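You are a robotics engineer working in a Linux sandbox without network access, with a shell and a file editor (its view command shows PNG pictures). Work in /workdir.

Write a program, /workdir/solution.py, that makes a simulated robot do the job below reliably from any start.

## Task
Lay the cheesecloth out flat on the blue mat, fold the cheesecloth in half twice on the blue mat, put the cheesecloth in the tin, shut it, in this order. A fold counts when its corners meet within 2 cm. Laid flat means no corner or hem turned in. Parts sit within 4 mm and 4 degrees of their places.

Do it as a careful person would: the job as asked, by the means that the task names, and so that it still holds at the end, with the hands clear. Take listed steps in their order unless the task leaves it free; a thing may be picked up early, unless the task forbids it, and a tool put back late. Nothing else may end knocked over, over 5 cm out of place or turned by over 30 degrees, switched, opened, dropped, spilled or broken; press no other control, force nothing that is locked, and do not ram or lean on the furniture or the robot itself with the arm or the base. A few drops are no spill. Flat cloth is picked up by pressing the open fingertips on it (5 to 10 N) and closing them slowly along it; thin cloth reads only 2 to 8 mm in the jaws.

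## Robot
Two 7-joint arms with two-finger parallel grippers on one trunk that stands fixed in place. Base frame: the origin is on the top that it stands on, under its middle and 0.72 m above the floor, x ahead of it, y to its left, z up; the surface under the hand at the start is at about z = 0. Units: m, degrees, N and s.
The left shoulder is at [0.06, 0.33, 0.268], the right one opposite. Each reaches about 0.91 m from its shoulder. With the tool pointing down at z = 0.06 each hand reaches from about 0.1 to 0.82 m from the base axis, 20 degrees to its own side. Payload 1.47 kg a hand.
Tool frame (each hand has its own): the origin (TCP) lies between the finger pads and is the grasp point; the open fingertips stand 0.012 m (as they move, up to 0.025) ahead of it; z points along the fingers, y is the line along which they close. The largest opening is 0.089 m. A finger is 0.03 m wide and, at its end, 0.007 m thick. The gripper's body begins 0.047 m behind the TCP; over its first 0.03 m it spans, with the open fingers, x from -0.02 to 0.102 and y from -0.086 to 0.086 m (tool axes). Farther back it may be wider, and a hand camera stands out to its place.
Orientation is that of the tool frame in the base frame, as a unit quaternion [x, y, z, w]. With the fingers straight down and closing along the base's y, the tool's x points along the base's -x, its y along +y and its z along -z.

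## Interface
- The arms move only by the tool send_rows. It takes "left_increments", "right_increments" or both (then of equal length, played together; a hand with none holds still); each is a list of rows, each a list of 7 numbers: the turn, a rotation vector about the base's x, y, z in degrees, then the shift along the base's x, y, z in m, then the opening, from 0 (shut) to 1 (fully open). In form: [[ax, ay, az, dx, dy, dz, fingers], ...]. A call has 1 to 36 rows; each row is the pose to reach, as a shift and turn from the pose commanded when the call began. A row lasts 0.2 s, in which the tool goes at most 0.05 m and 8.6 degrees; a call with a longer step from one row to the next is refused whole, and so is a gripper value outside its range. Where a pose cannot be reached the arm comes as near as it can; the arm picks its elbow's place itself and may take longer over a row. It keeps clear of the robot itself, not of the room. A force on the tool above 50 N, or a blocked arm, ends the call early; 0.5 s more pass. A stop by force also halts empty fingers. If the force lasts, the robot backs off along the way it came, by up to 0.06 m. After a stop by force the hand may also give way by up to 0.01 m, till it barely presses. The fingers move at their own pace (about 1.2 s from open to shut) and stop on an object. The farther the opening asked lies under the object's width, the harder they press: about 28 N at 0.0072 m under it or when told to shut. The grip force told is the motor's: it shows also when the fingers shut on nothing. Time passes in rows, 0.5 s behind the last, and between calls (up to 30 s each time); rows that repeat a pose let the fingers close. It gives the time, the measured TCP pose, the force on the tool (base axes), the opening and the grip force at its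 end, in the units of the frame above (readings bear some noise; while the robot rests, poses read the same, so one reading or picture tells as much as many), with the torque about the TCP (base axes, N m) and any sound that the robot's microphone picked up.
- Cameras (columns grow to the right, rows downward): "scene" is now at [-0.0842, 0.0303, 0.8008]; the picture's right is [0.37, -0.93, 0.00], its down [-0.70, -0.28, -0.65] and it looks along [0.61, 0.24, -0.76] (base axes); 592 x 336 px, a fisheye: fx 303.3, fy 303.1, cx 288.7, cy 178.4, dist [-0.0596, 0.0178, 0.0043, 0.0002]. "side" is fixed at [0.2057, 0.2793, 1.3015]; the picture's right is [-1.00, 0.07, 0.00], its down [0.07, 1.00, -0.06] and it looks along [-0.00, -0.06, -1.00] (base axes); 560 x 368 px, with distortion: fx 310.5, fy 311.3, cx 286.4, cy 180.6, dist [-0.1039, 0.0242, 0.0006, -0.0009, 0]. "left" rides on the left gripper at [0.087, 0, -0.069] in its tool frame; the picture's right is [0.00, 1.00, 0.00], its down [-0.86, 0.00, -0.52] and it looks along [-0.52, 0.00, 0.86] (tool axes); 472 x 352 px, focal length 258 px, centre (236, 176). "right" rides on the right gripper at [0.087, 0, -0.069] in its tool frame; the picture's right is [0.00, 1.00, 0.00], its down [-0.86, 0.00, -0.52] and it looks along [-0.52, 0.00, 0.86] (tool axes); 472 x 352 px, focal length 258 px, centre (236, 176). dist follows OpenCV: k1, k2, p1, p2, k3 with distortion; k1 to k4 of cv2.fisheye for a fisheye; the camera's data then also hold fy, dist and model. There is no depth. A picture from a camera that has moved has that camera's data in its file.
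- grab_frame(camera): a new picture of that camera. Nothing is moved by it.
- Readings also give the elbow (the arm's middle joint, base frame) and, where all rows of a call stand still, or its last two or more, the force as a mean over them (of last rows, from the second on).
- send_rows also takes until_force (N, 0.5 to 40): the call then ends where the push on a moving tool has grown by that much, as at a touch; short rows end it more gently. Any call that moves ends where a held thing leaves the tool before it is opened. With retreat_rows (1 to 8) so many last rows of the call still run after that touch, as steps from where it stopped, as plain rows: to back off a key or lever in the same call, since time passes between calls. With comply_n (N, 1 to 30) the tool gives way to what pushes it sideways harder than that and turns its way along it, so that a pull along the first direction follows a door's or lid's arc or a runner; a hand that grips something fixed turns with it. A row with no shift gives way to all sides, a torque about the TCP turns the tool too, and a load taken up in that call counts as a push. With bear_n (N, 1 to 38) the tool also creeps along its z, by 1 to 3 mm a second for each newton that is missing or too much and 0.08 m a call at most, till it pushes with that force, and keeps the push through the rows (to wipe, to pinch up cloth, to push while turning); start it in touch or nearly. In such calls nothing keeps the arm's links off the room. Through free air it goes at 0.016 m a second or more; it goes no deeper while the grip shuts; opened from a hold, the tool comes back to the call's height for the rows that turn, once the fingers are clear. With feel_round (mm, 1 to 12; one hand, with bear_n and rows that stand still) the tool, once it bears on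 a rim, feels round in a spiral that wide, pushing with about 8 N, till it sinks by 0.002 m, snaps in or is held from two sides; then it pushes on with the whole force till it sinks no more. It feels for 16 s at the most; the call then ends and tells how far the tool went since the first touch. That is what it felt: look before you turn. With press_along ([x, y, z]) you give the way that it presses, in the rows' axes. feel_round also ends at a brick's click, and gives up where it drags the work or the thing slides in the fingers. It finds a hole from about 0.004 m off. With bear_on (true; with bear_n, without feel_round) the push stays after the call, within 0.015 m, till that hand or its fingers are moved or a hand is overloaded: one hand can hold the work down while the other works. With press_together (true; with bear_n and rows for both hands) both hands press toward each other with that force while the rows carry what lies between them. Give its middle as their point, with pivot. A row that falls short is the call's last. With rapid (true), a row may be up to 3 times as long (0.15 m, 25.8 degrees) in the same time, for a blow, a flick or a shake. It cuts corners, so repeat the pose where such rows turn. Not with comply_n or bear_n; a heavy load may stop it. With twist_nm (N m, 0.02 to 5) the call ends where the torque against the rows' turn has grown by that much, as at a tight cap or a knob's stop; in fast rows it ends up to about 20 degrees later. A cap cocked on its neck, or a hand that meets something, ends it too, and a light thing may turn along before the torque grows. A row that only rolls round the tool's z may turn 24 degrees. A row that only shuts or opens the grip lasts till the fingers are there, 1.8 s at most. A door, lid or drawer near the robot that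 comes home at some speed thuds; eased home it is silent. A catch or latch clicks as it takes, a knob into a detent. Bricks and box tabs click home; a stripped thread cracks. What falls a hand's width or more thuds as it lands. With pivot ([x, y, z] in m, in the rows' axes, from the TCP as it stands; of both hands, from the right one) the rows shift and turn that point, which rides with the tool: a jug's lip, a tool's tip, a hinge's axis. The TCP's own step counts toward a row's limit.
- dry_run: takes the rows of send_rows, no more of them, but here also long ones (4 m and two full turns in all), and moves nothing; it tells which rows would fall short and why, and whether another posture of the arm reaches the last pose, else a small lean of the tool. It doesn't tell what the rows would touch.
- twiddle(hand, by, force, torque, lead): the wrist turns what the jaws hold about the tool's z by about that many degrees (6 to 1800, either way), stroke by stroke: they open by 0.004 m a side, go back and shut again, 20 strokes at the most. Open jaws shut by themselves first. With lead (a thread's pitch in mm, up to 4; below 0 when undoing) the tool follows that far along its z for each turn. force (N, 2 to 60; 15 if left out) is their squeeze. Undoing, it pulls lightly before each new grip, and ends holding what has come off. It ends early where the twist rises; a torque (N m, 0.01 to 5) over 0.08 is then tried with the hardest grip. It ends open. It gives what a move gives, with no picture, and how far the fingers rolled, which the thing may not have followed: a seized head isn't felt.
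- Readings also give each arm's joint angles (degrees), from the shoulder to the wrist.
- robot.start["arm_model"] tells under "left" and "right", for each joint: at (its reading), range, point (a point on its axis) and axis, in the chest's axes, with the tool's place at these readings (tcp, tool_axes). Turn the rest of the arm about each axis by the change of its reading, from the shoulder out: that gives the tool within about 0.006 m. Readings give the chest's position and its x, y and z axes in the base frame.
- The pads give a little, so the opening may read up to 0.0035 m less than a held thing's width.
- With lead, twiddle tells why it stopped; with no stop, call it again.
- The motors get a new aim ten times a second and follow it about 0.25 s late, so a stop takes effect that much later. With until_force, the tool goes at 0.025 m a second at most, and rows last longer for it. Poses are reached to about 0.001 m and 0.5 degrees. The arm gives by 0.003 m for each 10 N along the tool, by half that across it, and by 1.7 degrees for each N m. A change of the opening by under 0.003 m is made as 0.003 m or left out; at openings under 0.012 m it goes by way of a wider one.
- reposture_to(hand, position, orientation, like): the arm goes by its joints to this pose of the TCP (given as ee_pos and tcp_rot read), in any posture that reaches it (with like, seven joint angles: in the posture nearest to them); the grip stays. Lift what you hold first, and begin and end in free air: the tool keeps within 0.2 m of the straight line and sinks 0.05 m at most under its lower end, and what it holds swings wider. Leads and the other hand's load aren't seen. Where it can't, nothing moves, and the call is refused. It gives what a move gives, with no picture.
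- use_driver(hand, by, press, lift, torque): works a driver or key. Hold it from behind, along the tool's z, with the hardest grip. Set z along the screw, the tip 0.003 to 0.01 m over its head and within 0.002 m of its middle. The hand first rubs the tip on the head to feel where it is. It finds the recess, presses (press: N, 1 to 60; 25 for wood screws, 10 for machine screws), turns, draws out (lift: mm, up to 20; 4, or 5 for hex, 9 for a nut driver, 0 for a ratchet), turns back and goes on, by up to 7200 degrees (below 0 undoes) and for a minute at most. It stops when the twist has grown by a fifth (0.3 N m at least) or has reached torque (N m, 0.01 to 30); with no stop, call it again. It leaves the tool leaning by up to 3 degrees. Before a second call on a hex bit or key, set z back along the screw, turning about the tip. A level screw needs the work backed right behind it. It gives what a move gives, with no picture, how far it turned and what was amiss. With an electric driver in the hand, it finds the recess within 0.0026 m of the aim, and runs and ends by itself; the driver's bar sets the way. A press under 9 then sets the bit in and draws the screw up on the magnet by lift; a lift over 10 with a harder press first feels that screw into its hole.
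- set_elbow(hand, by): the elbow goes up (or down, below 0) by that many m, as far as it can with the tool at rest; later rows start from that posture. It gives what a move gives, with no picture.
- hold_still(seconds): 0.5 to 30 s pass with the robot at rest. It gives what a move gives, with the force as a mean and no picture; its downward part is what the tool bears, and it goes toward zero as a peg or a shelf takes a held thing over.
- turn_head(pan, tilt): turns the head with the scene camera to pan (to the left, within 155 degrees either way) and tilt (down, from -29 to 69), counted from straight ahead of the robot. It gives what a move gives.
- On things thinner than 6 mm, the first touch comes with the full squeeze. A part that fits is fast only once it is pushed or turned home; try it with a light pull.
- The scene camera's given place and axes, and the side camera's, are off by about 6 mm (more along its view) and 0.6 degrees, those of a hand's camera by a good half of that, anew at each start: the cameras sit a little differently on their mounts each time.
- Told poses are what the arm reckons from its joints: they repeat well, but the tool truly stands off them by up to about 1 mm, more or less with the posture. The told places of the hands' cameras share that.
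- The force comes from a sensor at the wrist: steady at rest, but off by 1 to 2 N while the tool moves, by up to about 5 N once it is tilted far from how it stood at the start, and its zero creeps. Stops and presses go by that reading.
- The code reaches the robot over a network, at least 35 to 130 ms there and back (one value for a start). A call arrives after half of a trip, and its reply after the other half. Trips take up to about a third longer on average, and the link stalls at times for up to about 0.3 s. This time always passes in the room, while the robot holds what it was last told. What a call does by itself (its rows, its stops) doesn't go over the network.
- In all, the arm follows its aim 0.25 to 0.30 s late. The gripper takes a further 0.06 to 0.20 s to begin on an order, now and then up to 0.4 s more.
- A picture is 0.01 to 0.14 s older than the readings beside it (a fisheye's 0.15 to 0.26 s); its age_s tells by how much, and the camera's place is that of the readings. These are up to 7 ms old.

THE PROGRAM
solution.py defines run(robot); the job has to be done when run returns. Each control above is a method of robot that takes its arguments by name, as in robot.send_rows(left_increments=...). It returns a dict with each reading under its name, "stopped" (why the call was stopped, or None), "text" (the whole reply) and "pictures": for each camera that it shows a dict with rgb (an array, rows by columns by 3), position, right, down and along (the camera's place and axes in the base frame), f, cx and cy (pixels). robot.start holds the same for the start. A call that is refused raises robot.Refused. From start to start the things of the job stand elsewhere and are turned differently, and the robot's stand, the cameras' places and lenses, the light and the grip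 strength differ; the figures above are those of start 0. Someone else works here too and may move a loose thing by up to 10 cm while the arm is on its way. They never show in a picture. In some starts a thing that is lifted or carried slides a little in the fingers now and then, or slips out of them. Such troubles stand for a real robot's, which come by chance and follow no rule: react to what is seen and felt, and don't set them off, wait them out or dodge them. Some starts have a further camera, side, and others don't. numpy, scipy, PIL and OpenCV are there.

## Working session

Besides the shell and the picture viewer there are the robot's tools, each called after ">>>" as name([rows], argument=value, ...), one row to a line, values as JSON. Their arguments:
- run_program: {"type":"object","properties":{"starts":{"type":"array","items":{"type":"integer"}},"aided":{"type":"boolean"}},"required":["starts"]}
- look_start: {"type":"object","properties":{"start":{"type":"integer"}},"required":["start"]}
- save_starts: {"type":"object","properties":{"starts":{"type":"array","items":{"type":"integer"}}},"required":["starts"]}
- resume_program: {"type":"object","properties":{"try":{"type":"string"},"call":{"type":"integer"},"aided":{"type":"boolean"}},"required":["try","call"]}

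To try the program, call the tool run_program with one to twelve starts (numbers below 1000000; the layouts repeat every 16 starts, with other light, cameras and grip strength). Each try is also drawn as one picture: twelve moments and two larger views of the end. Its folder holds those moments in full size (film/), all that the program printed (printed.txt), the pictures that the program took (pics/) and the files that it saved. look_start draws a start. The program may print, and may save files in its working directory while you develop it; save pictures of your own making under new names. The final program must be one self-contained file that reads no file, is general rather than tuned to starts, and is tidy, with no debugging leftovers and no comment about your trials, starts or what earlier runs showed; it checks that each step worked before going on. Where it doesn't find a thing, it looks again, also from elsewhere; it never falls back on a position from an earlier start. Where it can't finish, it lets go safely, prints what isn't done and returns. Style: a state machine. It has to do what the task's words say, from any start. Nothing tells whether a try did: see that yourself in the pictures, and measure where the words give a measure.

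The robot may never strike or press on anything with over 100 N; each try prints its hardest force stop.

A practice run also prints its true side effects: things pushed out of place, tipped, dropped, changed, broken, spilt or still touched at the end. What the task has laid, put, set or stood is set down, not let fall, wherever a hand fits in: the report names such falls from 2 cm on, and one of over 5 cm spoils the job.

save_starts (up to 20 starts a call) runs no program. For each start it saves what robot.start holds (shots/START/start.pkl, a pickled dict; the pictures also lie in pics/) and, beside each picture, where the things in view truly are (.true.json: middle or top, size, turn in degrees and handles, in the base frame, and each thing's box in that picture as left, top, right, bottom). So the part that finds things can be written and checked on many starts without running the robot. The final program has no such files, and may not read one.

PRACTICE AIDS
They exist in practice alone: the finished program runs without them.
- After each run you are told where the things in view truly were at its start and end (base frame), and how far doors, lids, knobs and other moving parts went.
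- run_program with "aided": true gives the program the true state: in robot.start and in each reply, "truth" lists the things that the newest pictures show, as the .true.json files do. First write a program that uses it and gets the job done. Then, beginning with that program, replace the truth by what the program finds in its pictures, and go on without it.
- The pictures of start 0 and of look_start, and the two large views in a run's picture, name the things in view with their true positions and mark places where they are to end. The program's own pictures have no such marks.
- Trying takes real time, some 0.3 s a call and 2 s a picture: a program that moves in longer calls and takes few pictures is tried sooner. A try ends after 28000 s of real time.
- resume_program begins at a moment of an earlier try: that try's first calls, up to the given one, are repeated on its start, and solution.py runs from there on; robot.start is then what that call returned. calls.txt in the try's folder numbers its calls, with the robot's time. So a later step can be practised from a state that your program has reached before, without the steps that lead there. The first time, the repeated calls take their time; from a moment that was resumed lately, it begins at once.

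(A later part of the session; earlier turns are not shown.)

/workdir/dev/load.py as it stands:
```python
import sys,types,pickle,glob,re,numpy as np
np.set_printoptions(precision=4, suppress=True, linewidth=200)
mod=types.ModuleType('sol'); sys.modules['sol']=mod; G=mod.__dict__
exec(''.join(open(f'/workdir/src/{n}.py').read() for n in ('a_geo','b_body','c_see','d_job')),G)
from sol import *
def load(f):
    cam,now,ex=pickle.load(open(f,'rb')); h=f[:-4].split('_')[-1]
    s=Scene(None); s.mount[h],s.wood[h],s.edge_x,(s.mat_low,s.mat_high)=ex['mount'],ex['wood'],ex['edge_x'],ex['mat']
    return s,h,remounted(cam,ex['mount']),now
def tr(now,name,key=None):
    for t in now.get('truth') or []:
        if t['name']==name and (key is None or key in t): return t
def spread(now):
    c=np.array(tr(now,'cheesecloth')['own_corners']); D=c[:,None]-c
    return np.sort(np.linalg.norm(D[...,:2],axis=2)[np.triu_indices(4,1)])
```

```bash
cd /workdir; diff src_034/d_job.py src/d_job.py; cat src/z_resume.py; cat dev/res.sh; cat dev/t24.py; ls runs | tail -40
```

```text
10c10,12
< TAKE = 0.04             # how much of a folded cloth's edge the jaws take in
---
> STRIP_TAKE = 0.052      # how much of the strip's end the jaws take in
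> PACKET_TAKE = 0.052     # how much of the packet they take in
> STRIP_SKEW, FAR_IN, NEAR_IN, BY_EDGE, FLAP = 0, 0.017, 0.012, False, 0.038
17c19
<     and the heading in which the cloth leaves the hand."""
---
>     the heading in which the cloth leaves the hand, and whether that is surely at a corner."""
21a24
>     cornered: bool = False
28c31
<                    heading(way) + (90 if hem else -90), heading(-corner.out))
---
>                    heading(way) + (90 if hem else -90), heading(-corner.out), corner.score > 0.5)
36c39,40
<         self.twist = {}         # for a hand that holds cloth: its yaw less the heading in which the cloth leaves it
---
>         self.twist = {}         # for a hand that holds cloth: its yaw less the heading in which the cloth leaves it ...
>         self.cornered = {}      # ... and whether it surely holds a corner
61,67c65,71
<     def rub(self, shifts, start, end, force, tilts=None):
<         """Bears on the cloth with the fingertips and changes their opening slowly, each hand shifting as given.
<         tilts gives, for an opening, by how many more degrees the fingertips are to point the way of the shift."""
<         shares = np.linspace(0, 1, max(4, round(abs(end - start) * 18)) + 1)
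<         shares = [0, 0, *(s for s in shares if not 0 < start + (end - start) * s < 0.14), 1]
<         rows = {hand: [] for hand in shifts}
<         for hand, shift in shifts.items():
---
>     def rub(self, ways, start, end, force, tilt=lambda opening: 0):
>         """Bears on the cloth with the fingertips and changes their opening slowly. For each hand, ways points to the finger
>         that stays in place, if one does; tilt gives, for an opening, how many degrees the tool is to lean that way."""
>         openings = np.linspace(start, end, max(4, round(abs(end - start) * 18)) + 1)
>         openings = [start, start, *(o for o in openings if not 0 < o < 0.14), end]
>         rows = {}
>         for hand, way in ways.items():
69,73c73,75
<             for share in shares:
<                 opening = start + (end - start) * share
<                 lean = here.lean + (tilts(opening) * direction(shift) if tilts else 0)
<                 rows[hand].append(Pose.tips_at(here.tips + np.r_[shift * share, 0], here.yaw, lean))
<         self.body.play(rows, dict.fromkeys(shifts, start + (end - start) * np.array(shares)), bear_n=force)
---
>             rows[hand] = [Pose.tips_at(here.tips + np.r_[way * (start - o) * JAW / 2, 0], here.yaw, here.lean + way * (tilt(o) - tilt(start)))
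>                           for o in openings]
>         self.body.play(rows, dict.fromkeys(ways, np.array(openings)), bear_n=force)
79c81,82
<         self.twist.update({hand: poses[hand].yaw - spot.leaves for hand, spot in spots.items()})
---
>         for hand, spot in spots.items():
>             self.twist[hand], self.cornered[hand] = poses[hand].yaw - spot.leaves, spot.cornered
107c110
<         self.rub({hand: spot.way * wide * JAW / 2 for hand, spot in spots.items()}, wide, 0.0, 14, lambda o: tilt(o) - tilt(wide))
---
>         self.rub({hand: spot.way for hand, spot in spots.items()}, wide, 0.0, 14, tilt)
110,111c113,114
<     def check_layers(self, scooped, way):
<         """Lifts a scooped edge a little. Where a layer stays behind on the mat, it lays the others back on that."""
---
>     def check_layers(self, scooped, way, thickest):
>         """Lifts a scooped edge a little. Where a layer stays behind on the mat, or the edge is rolled up in the jaws, it lays it back."""
115,130c118,146
<         self.body.move({hand: [lifted(0.005, 0.02)[hand], lifted(0.04, 0.055)[hand]] for hand in scooped}, speed=0.1)
<         cloth = self.scene.cloth('left', self.scene.camera('left'))
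<         if all(map(self.holds, scooped)) and (cloth is None or ((scooped['left'].tips[:2] - cloth.edge) @ way).max() < -0.015):
<             return
<         self.body.move({hand: [lifted(0.0, 0.02)[hand], lifted(0.0, 0.006)[hand]] for hand in scooped}, speed=0.06)
<         self.unscoop(scooped, -way)
<         raise Setback('a layer was missed')
< 
<     def unscoop(self, hands, outward, opening=0.45):
<         """Lets a scooped edge go: the inner finger stays, and the outer one makes room for the edge to spring back."""
<         shares, rows = np.array([0.25, 0.5, 0.75, 1, 1, 1]), {}
<         for hand in hands:
<             here = self.body.pose(hand)
<             shift = np.r_[outward, abs(math.sin(math.radians(here.lean @ outward)))] * opening * JAW / 2
<             rows[hand] = [here.moved(shift * share) for share in shares]
<         self.body.play(rows, dict.fromkeys(hands, shares * opening))
---
>         rolled = max(map(self.body.gap, scooped)) > thickest
>         if not rolled:
>             self.body.move({hand: [lifted(0.005, 0.02)[hand], lifted(0.04, 0.055)[hand]] for hand in scooped}, speed=0.1)
>             if all(map(self.holds, scooped)) and not self.scene.cloth_beyond(self.scene.camera('left'), scooped['left'].tips[:2], -way):
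>                 return
>             self.body.move({hand: lifted(0.0, 0.02)[hand] for hand in scooped}, speed=0.06)
>         self.body.move(lifted(0.0, 0.006), speed=0.06)
>         self.release(scooped, 0.55, -way)
>         raise Setback('the edge has rolled up' if rolled else 'a layer was missed')
> 
>     def smooth(self, hand, pose, out):
>         """Flattens a curled corner: one fingertip pins the cloth at the pose, the other strokes outward and bears on the tips."""
>         body = self.body
>         body.move({hand: body.pose(hand).moved(0.04 * UP)})
>         body.move({hand: pose.moved(0.04 * UP)}, grips={hand: 0.0}, wait=2)
>         body.move({hand: pose}, speed=0.05)
>         self.rub({hand: -out}, 0.0, 0.6, 10, lambda opening: np.interp(opening, [0.5, 0.6], [0, 6]))
>         body.withdraw([hand])
> 
>     def knead(self, hand, pin, out, layers, openings):
>         """Pins the cloth with one fingertip; the other rubs out from there, back, and out again, to these openings."""
>         body, yaw = self.body, self.jaw_yaw(hand, pin, out, self.body.pose(hand).yaw)
>         pose = self.on_edge(body.eased(hand, [*pin, MAT_TOP + 0.003 + 0.0015 * layers], yaw, unit(yaw), spare=0.3))
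>         body.hover({hand: pose}, 0.0, 0.04)
>         body.set_grips({hand: 0.0})
>         body.move({hand: pose}, speed=0.08)
>         for start, end in zip([0.0, *openings], openings):
>             self.rub({hand: -out}, start, end, 7)
>         body.withdraw([hand])
155c171
<     def let_go(self, hands, opening=0.55, toward=(0, 0)):
---
>     def release(self, hands, opening=0.55, toward=(0, 0)):
158c174
<         shares = np.array([0.25, 0.5, 0.75, 1, 1])
---
>         shares = np.array([0.25, 0.5, 0.75, 1, 1, 1])
161c177
<             shift = np.r_[toward, abs(here.rot.apply([0, 1, 0])[2]) * (1 + length(toward))] * opening * JAW / 2
---
>             shift = np.r_[toward, abs(here.rot.apply([0, 1, 0])[2])] * opening * JAW / 2
164c180,183
<         body.withdraw(hands)
---
> 
>     def let_go(self, hands):
>         self.release(hands)
>         self.body.withdraw(hands)
175c194
<     MOST_SETBACKS = 14
---
>     MOST_SETBACKS = 24
186c205,206
<         self.handovers = self.misses = 0
---
>         self.loose_end = None               # where the corners of a cloth that is still folded are known to lie
>         self.handovers = self.misses = self.mends = 0
209c229
<         scene.mat_low, scene.mat_high = scene.calibrate('left')
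---
>         scene.calibrate('left')
222,224c242
<         scene = self.scene
<         hand = 'right' if self.stage < FOLDED_ONCE else 'left'
<         self.body.park(OTHER[hand])
---
>         scene, seen = self.scene, None
226,234c244,254
<         points = [self.cloth_at, (scene.mat_low + scene.mat_high) / 2, (scene.edge_x - 0.2, -0.15)]
<         yaws = [-180, -135, -225] if self.stage == HEAP else [-180]
<         for point in points:
<             cloth = scene.cloth(hand, scene.look(hand, point, height, yaws))
<             height += 0.03
<             if cloth and not cloth.in_sight.all():
<                 cloth = scene.cloth(hand, scene.look(hand, cloth.middle, height, yaws))
<             if cloth:
<                 return cloth
---
>         for point in (self.cloth_at, (scene.mat_low + scene.mat_high) / 2, (scene.edge_x - 0.2, -0.15)):
>             for more in (0.0, 0.03):
>                 hand = 'left' if point[1] > (0.26 if self.stage < FOLDED_ONCE else 0.05) else 'right'
>                 self.body.park(OTHER[hand])
>                 with suppress(Setback):
>                     seen = scene.cloth(hand, scene.look(hand, point, height + more, [-180, -135, -225] if self.stage == HEAP else [-180])) or seen
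>                 if seen is None or seen.in_sight.all():
>                     break
>                 point = seen.middle
>             if seen:
>                 return seen
238c258
<         return ((cloth.edge > self.scene.mat_low - 0.03) & (cloth.edge < self.scene.mat_high + 0.036)).all()
---
>         return ((cloth.edge > self.scene.mat_low - 0.02) & (cloth.edge < self.scene.mat_high + 0.025)).all()
251,254c271,273
<         neat = self.on_mat(cloth) and cloth.area > 0.92 * box.length * box.width
<         if self.stage == LAID and neat and box.width > CLOTH_SIDE - 0.02 and abs(wrap(box.yaw, 90)) < 20:
<             tips = self.square_tips()
<             if CLOTH_SIDE - np.linalg.norm(tips - np.roll(tips, 1, 0), axis=1).min() < 0.03:
---
>         if self.on_mat(cloth) and cloth.area > 0.92 * box.length * box.width and cloth.crease() < 0.05:
>             if cloth.area > 0.96 * CLOTH_SIDE ** 2 and abs(wrap(box.yaw, 90)) < 20 and length(cloth.bluntest()[1]) < 0.017:
>                 self.stage = LAID
256,259c275,281
<         if self.stage == FOLDED_ONCE and neat and abs(box.length - CLOTH_SIDE) < 0.018 and -0.006 < box.width - CLOTH_SIDE / 2 < 0.017:
<             return self.fold_twice
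<         if self.stage == FOLDED_TWICE and neat and box.length < CLOTH_SIDE / 2 + 0.02 and box.width > CLOTH_SIDE / 2 - 0.012:
<             return self.stow
---
>             if self.stage == FOLDED_ONCE and -0.008 < box.length - CLOTH_SIDE < 0.014 and -0.003 < box.width - CLOTH_SIDE / 2 < 0.014:
>                 return self.fold_twice
>             if self.stage == FOLDED_TWICE and box.length < CLOTH_SIDE / 2 + 0.02 and box.width > CLOTH_SIDE / 2 - 0.012 \
>                     and cloth.crease() < 0.012:
>                 return self.stow
>         if self.stage == LAID and self.mends < 4 and self.on_mat(cloth) and cloth.area > 0.75 * CLOTH_SIDE ** 2:
>             return self.mend
276,278c298,299
<         """Takes hold of the heap, by a corner if one shows."""
<         body, cloth = self.body, self.cloth
<         hand = 'left' if cloth.middle[1] > 0.12 else 'right'
---
>         """Takes hold of the heap, by a corner if one shows. After a miss it tries the next best spot."""
>         cloth = self.cloth
280,283c301,309
<         spots = [self.corner_spot(hand, corner) for corner in corners if corner.score > 0.05]
<         spots += [Spot((cloth.middle + 3 * cloth.tip_toward(unit(way))) / 4, unit(way), -180, way + 180) for way in (0, -90, 90, 180)]
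<         spots = [s for s in spots if self.within_reach(hand, s.place)]
<         if not spots:
---
>         corners = [corner for corner in corners if corner.score > 0.05]
>         if self.loose_end is not None:
>             corners.insert(0, cloth.corner_toward(direction(self.loose_end - cloth.middle)))
>         spots = [{hand: self.corner_spot(hand, corner) for hand in HANDS} for corner in corners]
>         spots += [dict.fromkeys(HANDS, Spot((cloth.middle + 3 * cloth.tip_toward(unit(way))) / 4, unit(way), -180, way + 180))
>                   for way in (0, -90, 90, 180)]
>         options = [[(hand, spot[hand]) for hand in ('right', 'left') if self.within_reach(hand, spot[hand])] for spot in spots]
>         options = [hands[0] for hands in options if hands]
>         if not options:
285,287c311,314
<         body.park(OTHER[hand])
<         if not self.fingers.pinch({hand: spots[self.misses % len(spots)]}):
<             self.misses += 1
---
>         hand, spot = options[self.misses % len(options)]
>         self.misses += 1
>         self.body.park(OTHER[hand])
>         if not self.fingers.pinch({hand: spot}):
289c316
<         self.holder, self.handovers, self.misses = hand, 0, 0
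---
>         self.holder, self.loose_end, self.handovers, self.misses = hand, None, 0, 0
292,294c319,327
<     def within_reach(self, hand, place):
<         return (0.15 < place[0] < self.scene.edge_x - 0.012 and place[1] < self.scene.mat_high[1] - 0.02
<                 and 0.17 < length(place - SHOULDER[hand]) < 0.74 and length(place - SHOULDER[OTHER[hand]]) > 0.2)
---
>     def within_reach(self, hand, spot):
>         place = spot.place
>         if not (0.15 < place[0] < self.scene.edge_x - 0.012 and place[1] < self.scene.mat_high[1] - 0.02
>                 and 0.22 < length(place - SHOULDER[hand]) < 0.74 and length(place - SHOULDER[OTHER[hand]]) > 0.2):
>             return False
>         try:
>             return self.body.easy(hand, self.fingers.pinch_pose(hand, spot).moved(0.05 * UP), 0.2)
>         except Setback:
>             return False
314a348,350
>             if length(spot.place - self.body.pose(OTHER[hand]).tips[:2]) < 0.17:
>                 self.cloth_at, self.loose_end = spot.place, spot.place
>                 raise Setback('the cloth has not opened out')
321c357
<         """Takes that corner too. Unless the hands then hold the ends of a diagonal, the first one lets go."""
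---
>         """Takes that corner too. Unless the hands then hold the ends of a diagonal, the one with the poorer hold lets go."""
332c368,370
<         if fingers.stretch(0.42 - span) > DIAGONAL_SPAN and abs(wrap(fingers.twist['right'] - 135)) < 30:
---
>         span = fingers.stretch(0.42 - span)
>         right_suits = abs(wrap(fingers.twist['right'] - 135)) < 30
>         if right_suits and span > DIAGONAL_SPAN:
334,335c372,373
<         self.holder, self.handovers = second, self.handovers + 1
<         if self.handovers > 4:
---
>         self.handovers += 1
>         if self.handovers > 6:
337,338c375,378
<         fingers.let_go([first])
<         body.park(first)
---
>         keep_right = right_suits and fingers.cornered['right'] and span > CLOTH_SIDE - 0.01 and self.handovers % 3
>         self.holder = 'right' if keep_right else second
>         fingers.let_go([OTHER[self.holder]])
>         body.park(OTHER[self.holder])
367,368c407,411
<         y, drop = scene.mat_low[1] + 0.175, CLOTH_SIDE - 0.02
<         end, beyond = scene.mat_high[0] - 0.022 - drop, scene.edge_x + 0.04
---
>         foot, drop, beyond = SHOULDER['left'], CLOTH_SIDE - 0.02, scene.edge_x + 0.04
< truncated lines 278-318 >
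... out, out, 1, [0.75, 0.15, 0.95])
401c454
<         middles = {h: tips[far] + direction(tips[near] - tips[far]) * 0.144 for h, near, far in (('left', 0, 3), ('right', 1, 2))}
---
>         middles = {h: tips[far] + direction(tips[near] - tips[far]) * 0.146 for h, near, far in (('left', 0, 3), ('right', 1, 2))}
409c462
<         x, middle_x = min(scene.mat_high[0], 0.47) + 0.06, max(tips[:, 0].mean(), 0.3)
---
>         x, middle_x = min(scene.mat_high[0], 0.47) + 0.05, max(tips[:, 0].mean(), 0.3)
411,412c464,465
<         fingers.carry(fingers.abreast(middle_x, y, 0.16, CLOTH_SIDE - 0.03, yaws, ahead), speed=0.12)
<         span = fingers.stretch(0.05) - 0.008
---
>         fingers.carry(fingers.abreast(middle_x, y, 0.16, CLOTH_SIDE - 0.05, yaws, ahead), speed=0.12)
>         span = fingers.stretch(0.06) - 0.008
425c478
<         ahead = unit(heading(along) - 90)
---
>         ahead, askew, onward = (unit(heading(along) + turn) for turn in (-90, STRIP_SKEW, -STRIP_SKEW))
427c480,481
<         far, near = self.cloth.by_corner(right_end, -along, ahead, 0.017), self.cloth.by_corner(right_end, -along, -ahead, 0.012)
---
>         far, near = self.cloth.by_corner(right_end, -along, ahead, FAR_IN), self.cloth.by_corner(right_end, -along, -ahead, NEAR_IN)
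>         target = self.cloth.by_corner(left_end, along, ahead, FAR_IN - 0.005)
429,431c483,485
<         down = fingers.scoop({'left': Spot(far, along, -180, 90), 'right': Spot(near, along, 0, 90)}, 2, TAKE, {'right': 14 * ahead})
<         fingers.check_layers(down, along)
<         start, beside = down['left'].tips[:2], (down['right'].tips - down['left'].tips)[:2] @ ahead * ahead
---
>         down = fingers.scoop({'left': Spot(far, askew, -180, 90), 'right': Spot(near, along, 0, 90)}, 2, STRIP_TAKE, {'right': 14 * ahead})
>         fingers.check_layers(down, along, 0.008)
>         start, beside = down['left'].tips[:2], ((down['right'].tips - down['left'].tips)[:2] @ ahead + 0.0003 * STRIP_SKEW) * ahead
435c489
<             poses = {'left': Pose.tips_at([*place, z], down['left'].yaw, left_pitch * along - 4 * ahead),
---
>             poses = {'left': Pose.tips_at([*place, z], down['left'].yaw - 2 * STRIP_SKEW, left_pitch * onward - 4 * ahead),
439,441c493,495
<         self.stage, target = FOLDED_TWICE, self.cloth.by_corner(left_end, along, ahead, 0.015)
<         self.cloth_at = target - 0.075 * along - 0.06 * ahead
<         fingers.carry(at((start + target - TAKE * along) / 2, 0.085, -10, 8), at(target - (TAKE + 0.05) * along, 0.07, -12, 12), speed=0.1)
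---
>         self.stage, self.cloth_at, self.loose_end = FOLDED_TWICE, target - 0.075 * along - 0.06 * ahead, target
>         landing = target - FLAP * onward
>         fingers.carry(at((start + landing) / 2, 0.085, -10, 8), at(landing - 0.05 * along, 0.07, -12, 12), speed=0.1)
443,445c497,500
<         if cloth and length(cloth.by_corner(target, along, ahead, 0.015) - target) < 0.02:
<             target = cloth.by_corner(target, along, ahead, 0.015)
<         landing, openings = target - (TAKE + 0.002) * along, np.array([0.12, 0.24, 0.36, 0.45, 0.45])
---
>         with suppress(Setback):
>             seen = cloth.by_corner(target, along, ahead, FAR_IN - 0.005) if cloth else target
>             target = seen if length(seen - target) < 0.02 else target
>         landing, openings = target - FLAP * onward, np.array([0.12, 0.24, 0.36, 0.45, 0.45])
448,449c503,504
<         body.move(at(target + 0.012 * along, 0.012, 4, 22, 0.45), speed=0.04)
<         body.move(at(target + 0.006 * along, 0.06, 0, 22, 0.45))
---
>         body.move(at(target + 0.012 * onward, 0.012, 4, 22, 0.45), speed=0.04)
>         body.move(at(target + 0.006 * onward, 0.06, 0, 22, 0.45))
458,476c513,548
<         tin = self.tin = scene.find_tin(self.tin)
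<         out, drop = unit(wrap(box.yaw, 90) + 45), CLOTH_SIDE / math.sqrt(2) + 0.005 - TAKE
<         down = fingers.scoop({'left': Spot(self.cloth.rim(box.corner_toward(out), out), -out, -225, heading(-out))}, 4, TAKE)
<         fingers.check_layers(down, -out)
<         here, diagonal = down['left'], unit(tin.yaw + 45)
< 
<         def raised(back, z):
<             return {'left': body.eased('left', [*(here.tips[:2] - out * back), z], here.yaw)}
< 
<         def over_tin(offset, z):
<             return {'left': body.eased('left', [*(tin.middle + diagonal * offset), z], here.yaw + wrap(heading(diagonal) - heading(out)), spare=0.4)}
< 
<         fingers.carry(raised(0.1, drop + 0.08), speed=0.1)
<         fingers.carry(over_tin(-0.1, drop + 0.08), speed=0.12, wait=3)
<         scene.camera('left')
<         fingers.carry(over_tin(-0.1, drop + 0.025), over_tin(-0.06, drop - 0.025), over_tin(0.025, 0.075), over_tin(0.06, 0.04),
<                       over_tin(0.072, 0.014), speed=0.08, wait=1)
<         fingers.unscoop(['left'], diagonal, 0.3)
<         body.withdraw(['left'])
---
>         self.tin = scene.find_tin(self.tin)
>         turn, inset = (90, 0.055) if BY_EDGE else (45, 0.0)
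>         out = unit(wrap(box.yaw, 90) + turn)
>         if BY_EDGE:
>             edge = self.cloth.by_corner(self.cloth.rim(box.middle, out), out, unit(heading(out) - 90), inset)
>             drop, end, suits, lean = 0.163 - PACKET_TAKE, 0.077 - PACKET_TAKE, -180, 20
>             path = ((-0.07, drop + 0.07), (-0.06, drop + 0.01), (-0.025, drop - 0.03), (end - 0.012, 0.04), (end, 0.016))
>         else:
>             edge = self.cloth.rim(box.corner_toward(out), out)
>             drop, end, suits, lean = CLOTH_SIDE / math.sqrt(2) + 0.005 - PACKET_TAKE, 0.095 - PACKET_TAKE, -225, 25
>             path = ((-0.095, drop + 0.08), (-0.095, drop + 0.025), (-0.06, drop - 0.025), (end - 0.047, 0.075), (end - 0.012, 0.04), (end, 0.016))
>         down = fingers.scoop({'left': Spot(edge, -out, suits, heading(-out))}, 4, PACKET_TAKE)
>         fingers.check_layers(down, -out, 0.02)
>         here, self.loose_end = down['left'], None
>         fingers.carry({'left': body.eased('left', [*(here.tips[:2] - out * 0.1), 0.245], here.yaw)}, speed=0.1)
> 
>         def over_tin(offset, z, lean, aside=0.0):
>             way, yaw = unit(self.tin.yaw + turn), here.yaw + wrap(self.tin.yaw + turn - heading(out))
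>             place = self.tin.middle + way * offset + unit(yaw) * aside + unit(self.tin.yaw) * (0.022 if BY_EDGE else 0.0)
>             return {'left': body.eased('left', [*place, z], yaw, lean=-lean * way, spare=0.4)}
> 
>         for aside in (0.03, 0.0, 0.06, 0.03):
>             fingers.carry(over_tin(-0.05, 0.265, 0, aside), speed=0.12, wait=1)
>             last, self.tin = self.tin, scene.follow_tin(scene.camera('left'), self.tin) or self.tin
>             if self.tin is not last and length(self.tin.middle - last.middle) < 0.01:
>                 break
>         else:
>             raise Setback('the tin is not in sight')
>         fingers.carry(over_tin(*path[0], lean), speed=0.12, wait=3)
>         fingers.carry(*(over_tin(offset, z, lean) for offset, z in path[1:]), speed=0.08)
>         fingers.release(['left'], 0.27, unit(self.tin.yaw + turn))
>         self.stage, diagonal = STOWED, unit(self.tin.yaw + 45)
>         pin = self.tin.middle + diagonal * (0.045 if BY_EDGE else end - 0.014)
>         if BY_EDGE:
>             body.move({'left': body.pose('left').moved(0.02 * UP)})
>         fingers.smooth('left', body.eased('left', [*pin, 0.013], here.yaw + wrap(self.tin.yaw + 45 - heading(out)), lean=3 * diagonal, spare=0.4), diagonal)
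481,484c553,556
<         tin = self.tin = scene.find_tin(self.tin)
<         cloth = scene.cloth_in_tin(scene.camera('left'), tin)
<         inside = cloth and np.abs((cloth.edge - tin.middle) @ np.array([unit(tin.yaw), unit(tin.yaw + 90)]).T).max() < TIN_SIDE / 2
<         if not inside:
---
>         self.tin = scene.find_tin(self.tin)
>         cloth = scene.cloth_in_tin(scene.camera('left'), self.tin)
>         box = cloth and cloth.box()
>         if not cloth or cloth.area < 0.9 * box.length * box.width or box.width < CLOTH_SIDE / 2 - 0.02 or cloth.crease() > 0.02:
525,528c597,600
<         if length(lid.middle - self.tin.middle) > TIN_SIDE:
<             lid.top = LID_TOP
<             self.lid_place = Box(lid.middle, yaw, LID_SIDE, LID_SIDE, LID_TOP)
<         self.lid_hold = body.pose('left').tips[2] - lid.top, pose.lean @ unit(yaw)
---
>         self.lid_hold = body.pose('left').tips[2] - (lid.top if self.covers(lid) else LID_TOP), pose.lean @ unit(yaw)
>         if self.covers(lid):
>             raise Setback('the lid has to be put on anew')
>         self.lid_place = replace(lid, yaw=yaw)
530a603,605
>     def covers(self, lid):
>         return self.lid_place is not None and length(lid.middle - self.tin.middle) < TIN_SIDE - 0.02
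> 
537,538c612,613
<         """Takes the lid over the tin's rim to a place and lowers it till it touches."""
<         body, here, high = self.body, self.body.pose('left'), LID_SHUT + 0.04
---
>         """Takes the lid over the tin's rim to a place and lowers it till it touches; tells whether it got as low as it should."""
>         body, here, high = self.body, self.body.pose('left'), LID_SHUT + 0.035
544a620
>         return body.pose('left').tips[2] - self.lid_hold[0] < top + 0.005
554c630,632
<         self.carry_lid(tin.middle, yaw, LID_SHUT)
---
>         if not self.carry_lid(tin.middle, yaw, LID_SHUT):
>             raise Setback('the lid does not go down over the rim')
>         self.lid = replace(self.lid, middle=tin.middle)
559,561c637,641
<         lid = self.lid = self.scene.find_lid(self.tin)
<         if length(lid.middle - self.tin.middle) > 0.005 or abs(wrap(lid.yaw - self.tin.yaw, 90)) > 3 or lid.top > LID_SHUT + 0.006:
<             raise Setback('the lid does not sit on the tin')
---
>         lid = self.lid = self.scene.find_lid(self.lid)
>         if not self.covers(lid):
>             return self.check_stowed
>         if length(lid.middle - self.tin.middle) > 0.005 or abs(wrap(lid.yaw - self.tin.yaw, 90)) > 3 or lid.top > LID_SHUT + 0.007:
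>             return self.take_lid
573c653
<             if hand not in holding and body.pose(hand).tips[2] < 0.12:
---
>             if hand not in holding and (body.pose(hand).tips[2] < 0.12 or body.close_together()):
589c669,670
<             body.move({h: [body.eased(h, [*(p.tips[:2] - middle[:2] + place), z], p.yaw) for z in heights] for h, p in here.items()},
---
>             body.move({h: [body.eased(h, [*(p.tips[:2] - middle[:2] + place), z], p.yaw, lean=p.lean * body.close_together())
>                            for z in heights] for h, p in here.items()},
592c673,692
<             fingers.let_go(holding, 0.45)
---
>             fingers.let_go(holding)
> 
>     def free_hands_plainly(self):
>         """The last resort, which no limit of the arms' postures bars: over the table, down to a touch, open, and up."""
>         body = self.body
>         for hand in HANDS:
>             if self.fingers.holds(hand):
>                 here = body.pose(hand)
>                 over = here.moved([min(0, self.scene.edge_x - 0.1 - here.tips[0]), 0, 0])
>                 body.play(body.route({hand: [over, over.moved((0.015 - here.tips[2]) * UP)]}, 0.1, 38), until_force=6)
>                 body.set_grips({hand: 0.45})
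>         self.lid_hold = None
>         body.play(body.route({h: body.pose(h).moved(max(0, 0.15 - body.pose(h).tips[2]) * UP) for h in HANDS}, 0.15, 38))
> 
>     def clear(self):
>         try:
>             self.free_hands()
>         except Setback as setback:
>             print(f'free_hands: {setback}')
>             self.free_hands_plainly()
595c695
<         self.free_hands()
---
>         self.clear()
598,601c698
<         if self.stage < STOWED:
<             return self.assess
<         covered = self.lid is not None and length(self.lid.middle - self.tin.middle) < TIN_SIDE
<         return self.take_lid if covered else self.check_stowed
---
>         return self.assess if self.stage < STOWED else self.check_shut
604,608d700
<         try:
<             self.free_hands()
<         except Setback as setback:
<             print(f'give_up: {setback}')
<             self.body.set_grips(dict.fromkeys(HANDS, 0.5))
609a702,703
>         with suppress(Setback):
>             self.clear()

import glob
def resumed(robot, tag):
    """fills in what a resumed start lacks; gives the saved calibration"""
    n = start_no(); first = pickle.load(open(f'/workdir/shots/{n if os.path.exists(f"/workdir/shots/{n}") else n % 16}/start.pkl', 'rb'))
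    pk = {f: pickle.load(open(f, 'rb')) for f in sorted(glob.glob(f'/workdir/runs/{tag}_start{n}/p0*.pkl')) if 'survey' not in f}
    t = robot.start.get('time')
    now = min((p[1] for p in pk.values()), key=lambda x: abs(x['time'] - t))
    for k, v in {**first, **now}.items(): robot.start.setdefault(k, v)
    job = Job(robot); s = job.scene
    for f, p in pk.items():
        h = f[:-4].split('_')[-1]; s.mount[h], s.wood[h], s.edge_x, (s.mat_low, s.mat_high) = p[2]['mount'], p[2]['wood'], p[2]['edge_x'], p[2]['mat']
    job.surveyed = True; job.body.elbow_limit = s.mat_high[0] - 0.58
    job.cloth_at = np.array(truth(job.body, 'cheesecloth')['centre'][:2]) if truth(job.body, 'cheesecloth') else (s.mat_low + s.mat_high) / 2
    return job
def spread(body):
    c = np.array(truth(body, 'cheesecloth')['own_corners']); d = np.linalg.norm(c[:, None] - c, axis=2).max()
    return f'spread {d*1e3:.0f} rel {((c - c[c[:, 2].argmin()]) * 1e3).round().astype(int).tolist()}'
for d in "$@"; do echo "=== $d"; grep -E "^RES|^PRINT [a-z_]+:" $d/log.txt | sed -E -e 's/hand \[[^]]*\] \[[^]]* (0\.[0-9]+) *\]/z\1/' -e 's/ -?[0-9.]+ \[[^]]*\]$//' -e 's/^RES //' -e 's/, /,/g' ; done
from load import *
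for d in sorted(sum((glob.glob(f'/workdir/runs/{g}') for g in sys.argv[1:]),[])):
    L=open(d+'/log.txt').read().split('\n'); out=[]
    ow=lambda l: np.array(eval(re.search(r'own (\[\[.*\]\])',l).group(1)))
    for tag,pat in (('== fold_twice','assess own ['),('== check_stowed','check_stowed own [')):
        i=[k for k,l in enumerate(L) if tag in l]
        k=i and [k for k in range(i[0],len(L)) if pat in L[k]]
        if k:
            c=ow(L[k[0]]); D=c[:,None]-c
            out.append('%-44s 2D %3.0f 3D %3.0f'%(str(((c[1:]-c[0])*1e3).round().astype(int).tolist()).replace(' ',''),np.linalg.norm(D[...,:2],axis=2).max()*1e3,np.linalg.norm(D,axis=2).max()*1e3))
    print(d[14:],' | '.join(out))
037_start176
037_start178
037_start179
037_start180
037_start181
037_start183
037_start184
037_start185
037_start188
037_start189
037_start190
037_start193
038_start183
039_start183
040_start183
041_start183
042_start159
042_start178
042_start181
042_start188
042_start192
042_start193
042_start195
042_start196
042_start198
042_start201
042_start205
042_start206
043_start208
043_start209
043_start210
043_start211
043_start212
043_start213
043_start214
043_start215
043_start216
043_start217
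043_start219
043_start220
```

```bash
cd /workdir; grep -n "" runs/035_start165/log.txt | sed -n '/== fold_once/,$p' | cut -c1-260 | head -70; sed -n 100,110p runs/035_start165/calls.txt | cut -c1-160; python3 dev/t24.py '034_*' '035_*' '037_*' '042_*' 2>&1 | (cd dev; cat)
```

```text
40:130.7 == fold_once (stage 1; call 58)
41:     pinch {'left': 0.0027, 'right': 0.0025}
42:     span 0.282
43:164.8 == assess (stage 2; call 71)
44:173.8 pic 14 assess own [[0.456, 0.371, 0.004], [0.461, 0.37, 0.005], [0.463, 0.074, 0.006], [0.457, 0.074, 0.004]] open 0.52 top 0.018
45:     B([0.388  0.2208] yaw 90.0 0.3040 x 0.1580 top 0.0000) fill 0.965 sight 1.00 sides [0.151 0.303 0.152 0.295]
46:     crease 0.000 blunt 0.007
47:RES strip hand [0.436 0.225 0.246] [0.456 0.371 0.004] [[5, -1, 1], [7, -297, 2], [1, -297, 0]] 2D 297 3D 297 g 0.0887 0.0885 -0.1 [-0.03, 0.03, 0.01]
48:173.8 == fold_twice (stage 2; call 76)
49:180.9 pic 15 fold_twice own [[0.456, 0.371, 0.004], [0.461, 0.37, 0.005], [0.463, 0.074, 0.006], [0.457, 0.074, 0.004]] open 0.52 top 0.018
50:     B([0.3816 0.2027] yaw 89.5 0.2590 x 0.1693 top 0.0000) fill 0.704 sight 0.51 sides [0.183 0.258 0.162 0.178]
51:RES rub lr hand [0.45  0.108 0.005] [0.461 0.367 0.004] [[5, -2, 1], [5, -262, 4], [-3, -262, 0]] 2D 262 3D 262 g 0.0065 0.0107 11.5 [0.0, 0.11, 0.02]
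52:RES rub r hand [0.451 0.108 0.005] [0.461 0.367 0.004] [[5, -2, 1], [5, -262, 4], [-2, -262, 0]] 2D 262 3D 262 g 0.0065 0.0107 11.4 [0.02, 0.1, 0.01]
53:RES rub r hand [0.451 0.108 0.005] [0.461 0.367 0.004] [[5, -2, 1], [5, -262, 4], [-2, -262, 0]] 2D 262 3D 262 g 0.0065 0.0115 11.5 [0.04, 0.1, 0.0]
54:RES rub r hand [0.451 0.108 0.005] [0.461 0.367 0.004] [[5, -2, 1], [5, -262, 3], [-2, -262, 0]] 2D 262 3D 262 g 0.0065 0.0107 11.5 [0.05, 0.09, 0.0]
55:     scoop 0.0065 left [0.4507 0.1081 0.0046]
56:     scoop 0.0107 right [0.3389 0.1082 0.0078]
57:201.5 pic 16 fold_twice own [[0.462, 0.368, 0.004], [0.467, 0.367, 0.005], [0.463, 0.15, 0.055], [0.455, 0.152, 0.05]] open 0.4 top 0.077
58:RES peek hand [0.448 0.153 0.052] [0.462 0.368 0.004] [[5, -1, 1], [1, -218, 51], [-7, -216, 46]] 2D 218 3D 224 g 0.0065 0.01 -0.3 [0.05, 0.08, -0.02]
59:204.1 pic 17 fold_twice own [[0.462, 0.368, 0.004], [0.467, 0.367, 0.005], [0.463, 0.28, 0.072], [0.455, 0.279, 0.066]] open 0.29 top 0.093
60:     B([0.3833 0.2882] yaw 89.4 0.1756 x 0.1684 top 0.0000) fill 0.662 sight 0.66 sides [0.163 0.174 0.129 0.16 ]
61:RES swept hand [0.45  0.397 0.011] [0.46  0.373 0.004] [[5, -1, 1], [5, -3, 3], [-6, -4, 6]] 2D 11 3D 12 g 0.0395 0.04 0.0 [0.03, 0.07, 0.02]
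62:RES press hand [0.451 0.381 0.008] [0.46  0.373 0.004] [[5, -1, 0], [6, -3, 2], [-5, -4, 2]] 2D 11 3D 11 g 0.0405 0.04 7.8 [-0.22, 0.11, -0.01]
63:RES folded hand [0.45  0.381 0.054] [0.46  0.373 0.004] [[5, -1, 1], [5, -5, 10], [-4, -7, 13]] 2D 11 3D 16 g 0.0395 0.0405 0.0 [0.01, 0.07, 0.0]
64:230.5 == assess (stage 3; call 102)
65:236.5 pic 18 assess own [[0.46, 0.373, 0.004], [0.465, 0.372, 0.005], [0.465, 0.368, 0.014], [0.456, 0.366, 0.017]] open 0.27 top 0.022
66:     B([0.3898 0.2978] yaw 0.4 0.1566 x 0.1515 top 0.0000) fill 0.980 sight 1.00 sides [0.151 0.143 0.151 0.144]
67:     crease 0.000 blunt 0.007
68:236.5 == stow (stage 3; call 106)
69:238.9 pic 19 stow own [[0.46, 0.373, 0.004], [0.465, 0.372, 0.005], [0.465, 0.368, 0.014], [0.456, 0.366, 0.017]] open 0.27 top 0.022
70:     tin (B([0.402 0.59 ] yaw 0.0 0.2160 x 0.2150 top 0.0000), B([0.4022 0.59  ] yaw 0.2 0.2163 x 0.2163 top 0.0000))
71:242.2 pic 20 stow own [[0.46, 0.373, 0.004], [0.465, 0.372, 0.005], [0.465, 0.368, 0.014], [0.456, 0.366, 0.017]] open 0.27 top 0.022
72:     B([0.3879 0.2988] yaw 178.7 0.1624 x 0.1536 top 0.0000) fill 0.808 sight 0.54 sides [0.154 0.086 0.14  0.15 ]
73:RES rub l hand [0.436 0.339 0.005] [0.433 0.344 0.007] [[4, -4, -2], [13, 0, 32], [9, 3, 35]] 2D 13 3D 38 g 0.0053 0.0887 12.7 [0.16, 0.06, -0.1]
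74:     scoop 0.0053 left [0.436  0.3391 0.0054]
75:248.5 pic 21 stow own [[0.398, 0.312, 0.055], [0.402, 0.308, 0.052], [0.411, 0.312, 0.086], [0.408, 0.315, 0.089]] open 0.2 top 0.089
76:RES peek hand [0.401 0.307 0.053] [0.398 0.312 0.055] [[4, -4, -3], [13, 0, 31], [10, 3, 34]] 2D 13 3D 38 g 0.0047 0.0887 -0.2 [0.03, 0.02, -0.01]
77:255.2 pic 22 stow own [[0.342, 0.58, 0.268], [0.346, 0.577, 0.266], [0.348, 0.573, 0.301], [0.344, 0.575, 0.303]] open 0.11 top 0.303
78:     follow B([0.4022 0.5896] yaw 0.1 0.2159 x 0.2159 top 0.0000)
79:RES land hand [0.434 0.622 0.015] [0.431 0.627 0.017] [[4, -4, -2], [16, 3, 31], [13, 6, 33]] 2D 16 3D 37 g 0.0045 0.0887 0.7 [0.04, 0.06, -0.03]
80:RES freed hand [0.441 0.63  0.02 ] [0.437 0.633 0.018] [[12, 3, -3], [17, 9, 23], [10, 1, 29]] 2D 19 3D 32 g 0.024 0.0887 -0.4 [0.01, 0.09, -0.03]
81:RES swept hand [0.476 0.664 0.014] [0.478 0.672 0.005] [[6, 1, 1], [8, 3, 6], [8, 1, 9]] 2D 9 3D 12 g 0.0 0.0887 0.0 [0.01, 0.05, 0.0]
82:RES press hand [0.463 0.651 0.008] [0.479 0.673 0.005] [[6, 1, 1], [7, 1, 8], [7, -2, 13]] 2D 7 3D 15 g 0.0 0.0887 7.3 [0.0, 0.08, 0.01]
83:286.1 pic 23 pressed own [[0.478, 0.672, 0.005], [0.484, 0.672, 0.006], [0.485, 0.673, 0.017], [0.485, 0.668, 0.022]] open 0.26 top 0.022
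84:RES pressed hand [0.461 0.649 0.093] [0.478 0.672 0.005] [[6, 0, 1], [7, 1, 12], [7, -4, 17]] 2D 8 3D 19 g 0.0 0.0887 -0.3 [0.03, 0.08, 0.01]
85:286.1 == check_stowed (stage 3; call 129)
86:288.6 pic 24 check_stowed own [[0.478, 0.672, 0.005], [0.484, 0.672, 0.006], [0.485, 0.673, 0.017], [0.485, 0.668, 0.022]] open 0.26 top 0.022
87:     tin (B([0.402  0.5895] yaw 90.0 0.2160 x 0.2160 top 0.0000), B([0.4017 0.5892] yaw -0.0 0.2155 x 0.2155 top 0.0000))
88:288.6 pic 25 check_stowed own [[0.478, 0.672, 0.005], [0.484, 0.672, 0.006], [0.485, 0.673, 0.017], [0.485, 0.668, 0.022]] open 0.26 top 0.022
89:     B([0.4104 0.6049] yaw 88.3 0.1484 x 0.1484 top 0.0000) fill 0.975 sight 0.87 sides [0.142 0.139 0.143 0.138]
90:     crease 0.000 blunt 0.007
91:288.6 == take_lid (stage 4; call 132)
92:291.4 pic 26 take_lid lid [0.088, 0.622, 0.02] 164.0 0 tin [0.402, 0.59, 0.025] 90.0
93:     lid (B([0.0871 0.6209] yaw 163.6 0.0817 x 0.0157 top 0.0000), B([0.088  0.6211] yaw 163.7 0.2240 x 0.2240 top 0.0180))
94:292.9 pic 27 take_lid lid [0.088, 0.622, 0.02] 164.0 0 tin [0.402, 0.59, 0.025] 90.0
95:     lid (B([0.0872 0.6215] yaw 163.5 0.0820 x 0.0149 top 0.0000), B([0.0881 0.6209] yaw 163.6 0.2240 x 0.2240 top 0.0175))
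96:294.8 pic 28 take_lid lid [0.088, 0.622, 0.02] 164.0 0 tin [0.402, 0.59, 0.025] 90.0
97:300.5 == shut (stage 4; call 142)
98:309.8 == check_shut (stage 4; call 146)
99:313.5 pic 29 check_shut lid [0.402, 0.589, 0.058] -90.0 0 tin [0.402, 0.59, 0.025] 90.0
100:     lid (B([0.4025 0.588 ] yaw 90.0 0.0810 x 0.0150 top 0.0000), B([0.4025 0.5893] yaw 90.1 0.2240 x 0.2240 top 0.0549))
101:PRINT The cloth lies folded in the shut tin.
102:PRINT ['check_shut'] 955
100 227.5 s hold_still
101 228.7 s send_rows
102 230.5 s send_rows
103 233.4 s reposture_to
104 235.0 s send_rows
105 236.5 s send_rows
106 236.6 s grab_frame
107 238.9 s send_rows
108 239.0 s grab_frame
109 240.9 s reposture_to
110 242.2 s send_rows
034_start150 [[8,-1,0],[5,2,8],[2,-4,13]]                 2D   8 3D  15 | [[9,2,3],[16,7,9],[15,-4,12]]                2D  17 3D  20
034_start151 [[1,-1,2],[-7,3,5],[-2,-12,20]]              2D  16 3D  23 | [[3,5,0],[-3,8,0],[1,6,15]]                  2D   9 3D  16
034_start152 [[7,-3,0],[7,0,10],[1,-6,13]]                2D   8 3D  15 | [[-20,27,0],[-11,37,10],[-13,31,14]]         2D  39 3D  40
034_start153 [[8,0,2],[3,0,4],[6,-20,23]]                 2D  21 3D  31 | [[-16,-19,0],[5,10,-2],[9,5,15]]             2D  36 3D  38
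034_start154 [[8,0,0],[6,0,2],[-4,-2,17]]                 2D  12 3D  21 | [[9,-5,0],[22,10,0],[17,8,15]]               2D  24 3D  24
034_start155 [[2,-1,1],[-9,-7,8],[-14,-12,20]]            2D  19 3D  27 | [[4,2,0],[-6,-3,11],[-7,-3,14]]              2D  12 3D  18
034_start156 
034_start157 [[3,-1,1],[-4,1,13],[-9,-10,20]]             2D  15 3D  24 | [[4,4,0],[2,7,11],[1,1,14]]                  2D   7 3D  15
034_start158 [[2,-3,1],[-1,1,3],[-71,-105,5]]             2D 127 3D 127 | [[-4,-13,1],[-3,6,9],[-75,-106,10]]          2D 133 3D 133
034_start159 [[3,-2,3],[-3,-2,4],[-116,-135,12]]          2D 178 3D 179 | [[-23,63,0],[-14,74,14],[-148,-45,16]]       2D 179 3D 179
034_start162 [[4,-2,1],[5,2,8],[2,-8,15]]                 2D  10 3D  17 | [[4,-2,0],[8,4,13],[9,-8,16]]                2D  12 3D  20
034_start163 [[5,-2,0],[3,1,10],[-5,-3,15]]               2D  10 3D  18 | [[-3,-12,1],[10,7,15],[9,0,16]]              2D  23 3D  27
035_start164 [[5,-2,1],[2,7,9],[1,0,15]]                  2D   9 3D  15 | [[-16,-27,2],[8,3,12],[1,-12,16]]            2D  38 3D  40
035_start165 [[5,-1,1],[5,-5,10],[-4,-7,13]]              2D  11 3D  16 | [[6,0,1],[7,1,12],[7,-4,17]]                 2D   8 3D  19
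035_start166 [[-1,2,1],[7,-2,9],[-19,-35,19]]             2D  42 3D  45 | [[-2,3,1],[2,0,4],[-13,-24,20]]              2D  29 3D  35
035_start167 [[3,-2,1],[1,0,7],[-5,-6,18]]                2D   9 3D  20 | [[6,2,1],[8,4,2],[5,-4,20]]                  2D   9 3D  21
035_start168 [[6,2,3],[9,-1,12],[5,-11,17]]               2D  13 3D  21 | [[6,0,3],[15,7,7],[23,-4,26]]                2D  23 3D  35
035_start169 [[7,1,2],[5,1,15],[-4,-15,18]]               2D  19 3D  25
035_start170 [[3,-1,3],[-2,2,11],[-1,-1,16]]              2D   6 3D  16 | [[3,3,1],[3,7,9],[4,3,13]]                   2D   8 3D  14
035_start171 
035_start172 
035_start173 [[13,-7,2],[7,3,10],[-18,-9,15]]             2D  31 3D  34
035_start174 [[4,-2,0],[2,2,1],[-9,-7,15]]                2D  14 3D  20 | [[2,4,0],[0,9,6],[1,3,14]]                   2D   9 3D  14
035_start177 
037_start176 [[0,21,0],[7,31,2],[6,21,5]]                 2D  32 3D  32
037_start178 [[-5,-7,3],[-11,18,12],[-13,-3,0]]           2D  26 3D  27
037_start179 [[8,-1,2],[9,8,3],[6,-2,20]]                 2D  12 3D  21
037_start180 [[6,1,1],[6,-4,16],[7,-11,19]]               2D  13 3D  23 | [[8,3,0],[14,5,14],[15,-3,19]]               2D  15 3D  24
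037_start181 
037_start183 [[11,-3,1],[11,-1,13],[10,-16,12]]           2D  19 3D  22 | [[9,-2,0],[12,7,4],[14,-9,13]]               2D  17 3D  21
037_start184 [[7,-3,1],[7,0,6],[2,-10,14]]                2D  11 3D  17
037_start185 [[7,0,2],[7,5,4],[-2,8,19]]                  2D  12 3D  21 | [[4,2,1],[8,10,0],[3,8,23]]                  2D  13 3D  25
037_start188 
037_start189 [[7,0,1],[7,2,2],[-23,-2,15]]                2D  30 3D  33
037_start190 [[3,-2,1],[9,1,1],[-8,6,19]]                 2D  18 3D  25
037_start193 
042_start159 [[37,32,9],[37,44,-1],[-12,112,-2]]          2D 113 3D 113
042_start178 [[92,33,0],[85,48,2],[5,148,2]]              2D 148 3D 148
042_start181 [[15,30,-1],[14,27,0],[12,24,-1]]            2D  34 3D  34
042_start188 
042_start192 [[9,15,-4],[10,11,-2],[0,36,-3]]             2D  36 3D  36
042_start193 
042_start195 [[-7,-4,-3],[-6,-13,-4],[2,-1,-7]]           2D  14 3D  15 | [[-6,-5,-7],[-11,-12,-6],[-16,13,-11]]       2D  25 3D  26
042_start196 [[8,20,0],[7,16,4],[0,41,3]]                 2D  41 3D  41
042_start198 [[4,10,-2],[-2,8,2],[-12,4,1]]               2D  17 3D  17 | [[6,14,-5],[9,2,2],[-10,9,-8]]               2D  20 3D  23
042_start201 [[60,43,-1],[52,61,5],[12,121,1]]            2D 122 3D 122
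042_start205 [[6,21,1],[7,14,0],[-8,39,2]]                2D  40 3D  40
042_start206 [[5,13,-3],[4,11,-1],[-8,34,-2]]             2D  35 3D  35 | [[-1,52,-3],[-18,-69,-3],[-62,12,1]]         2D 122 3D 122
```

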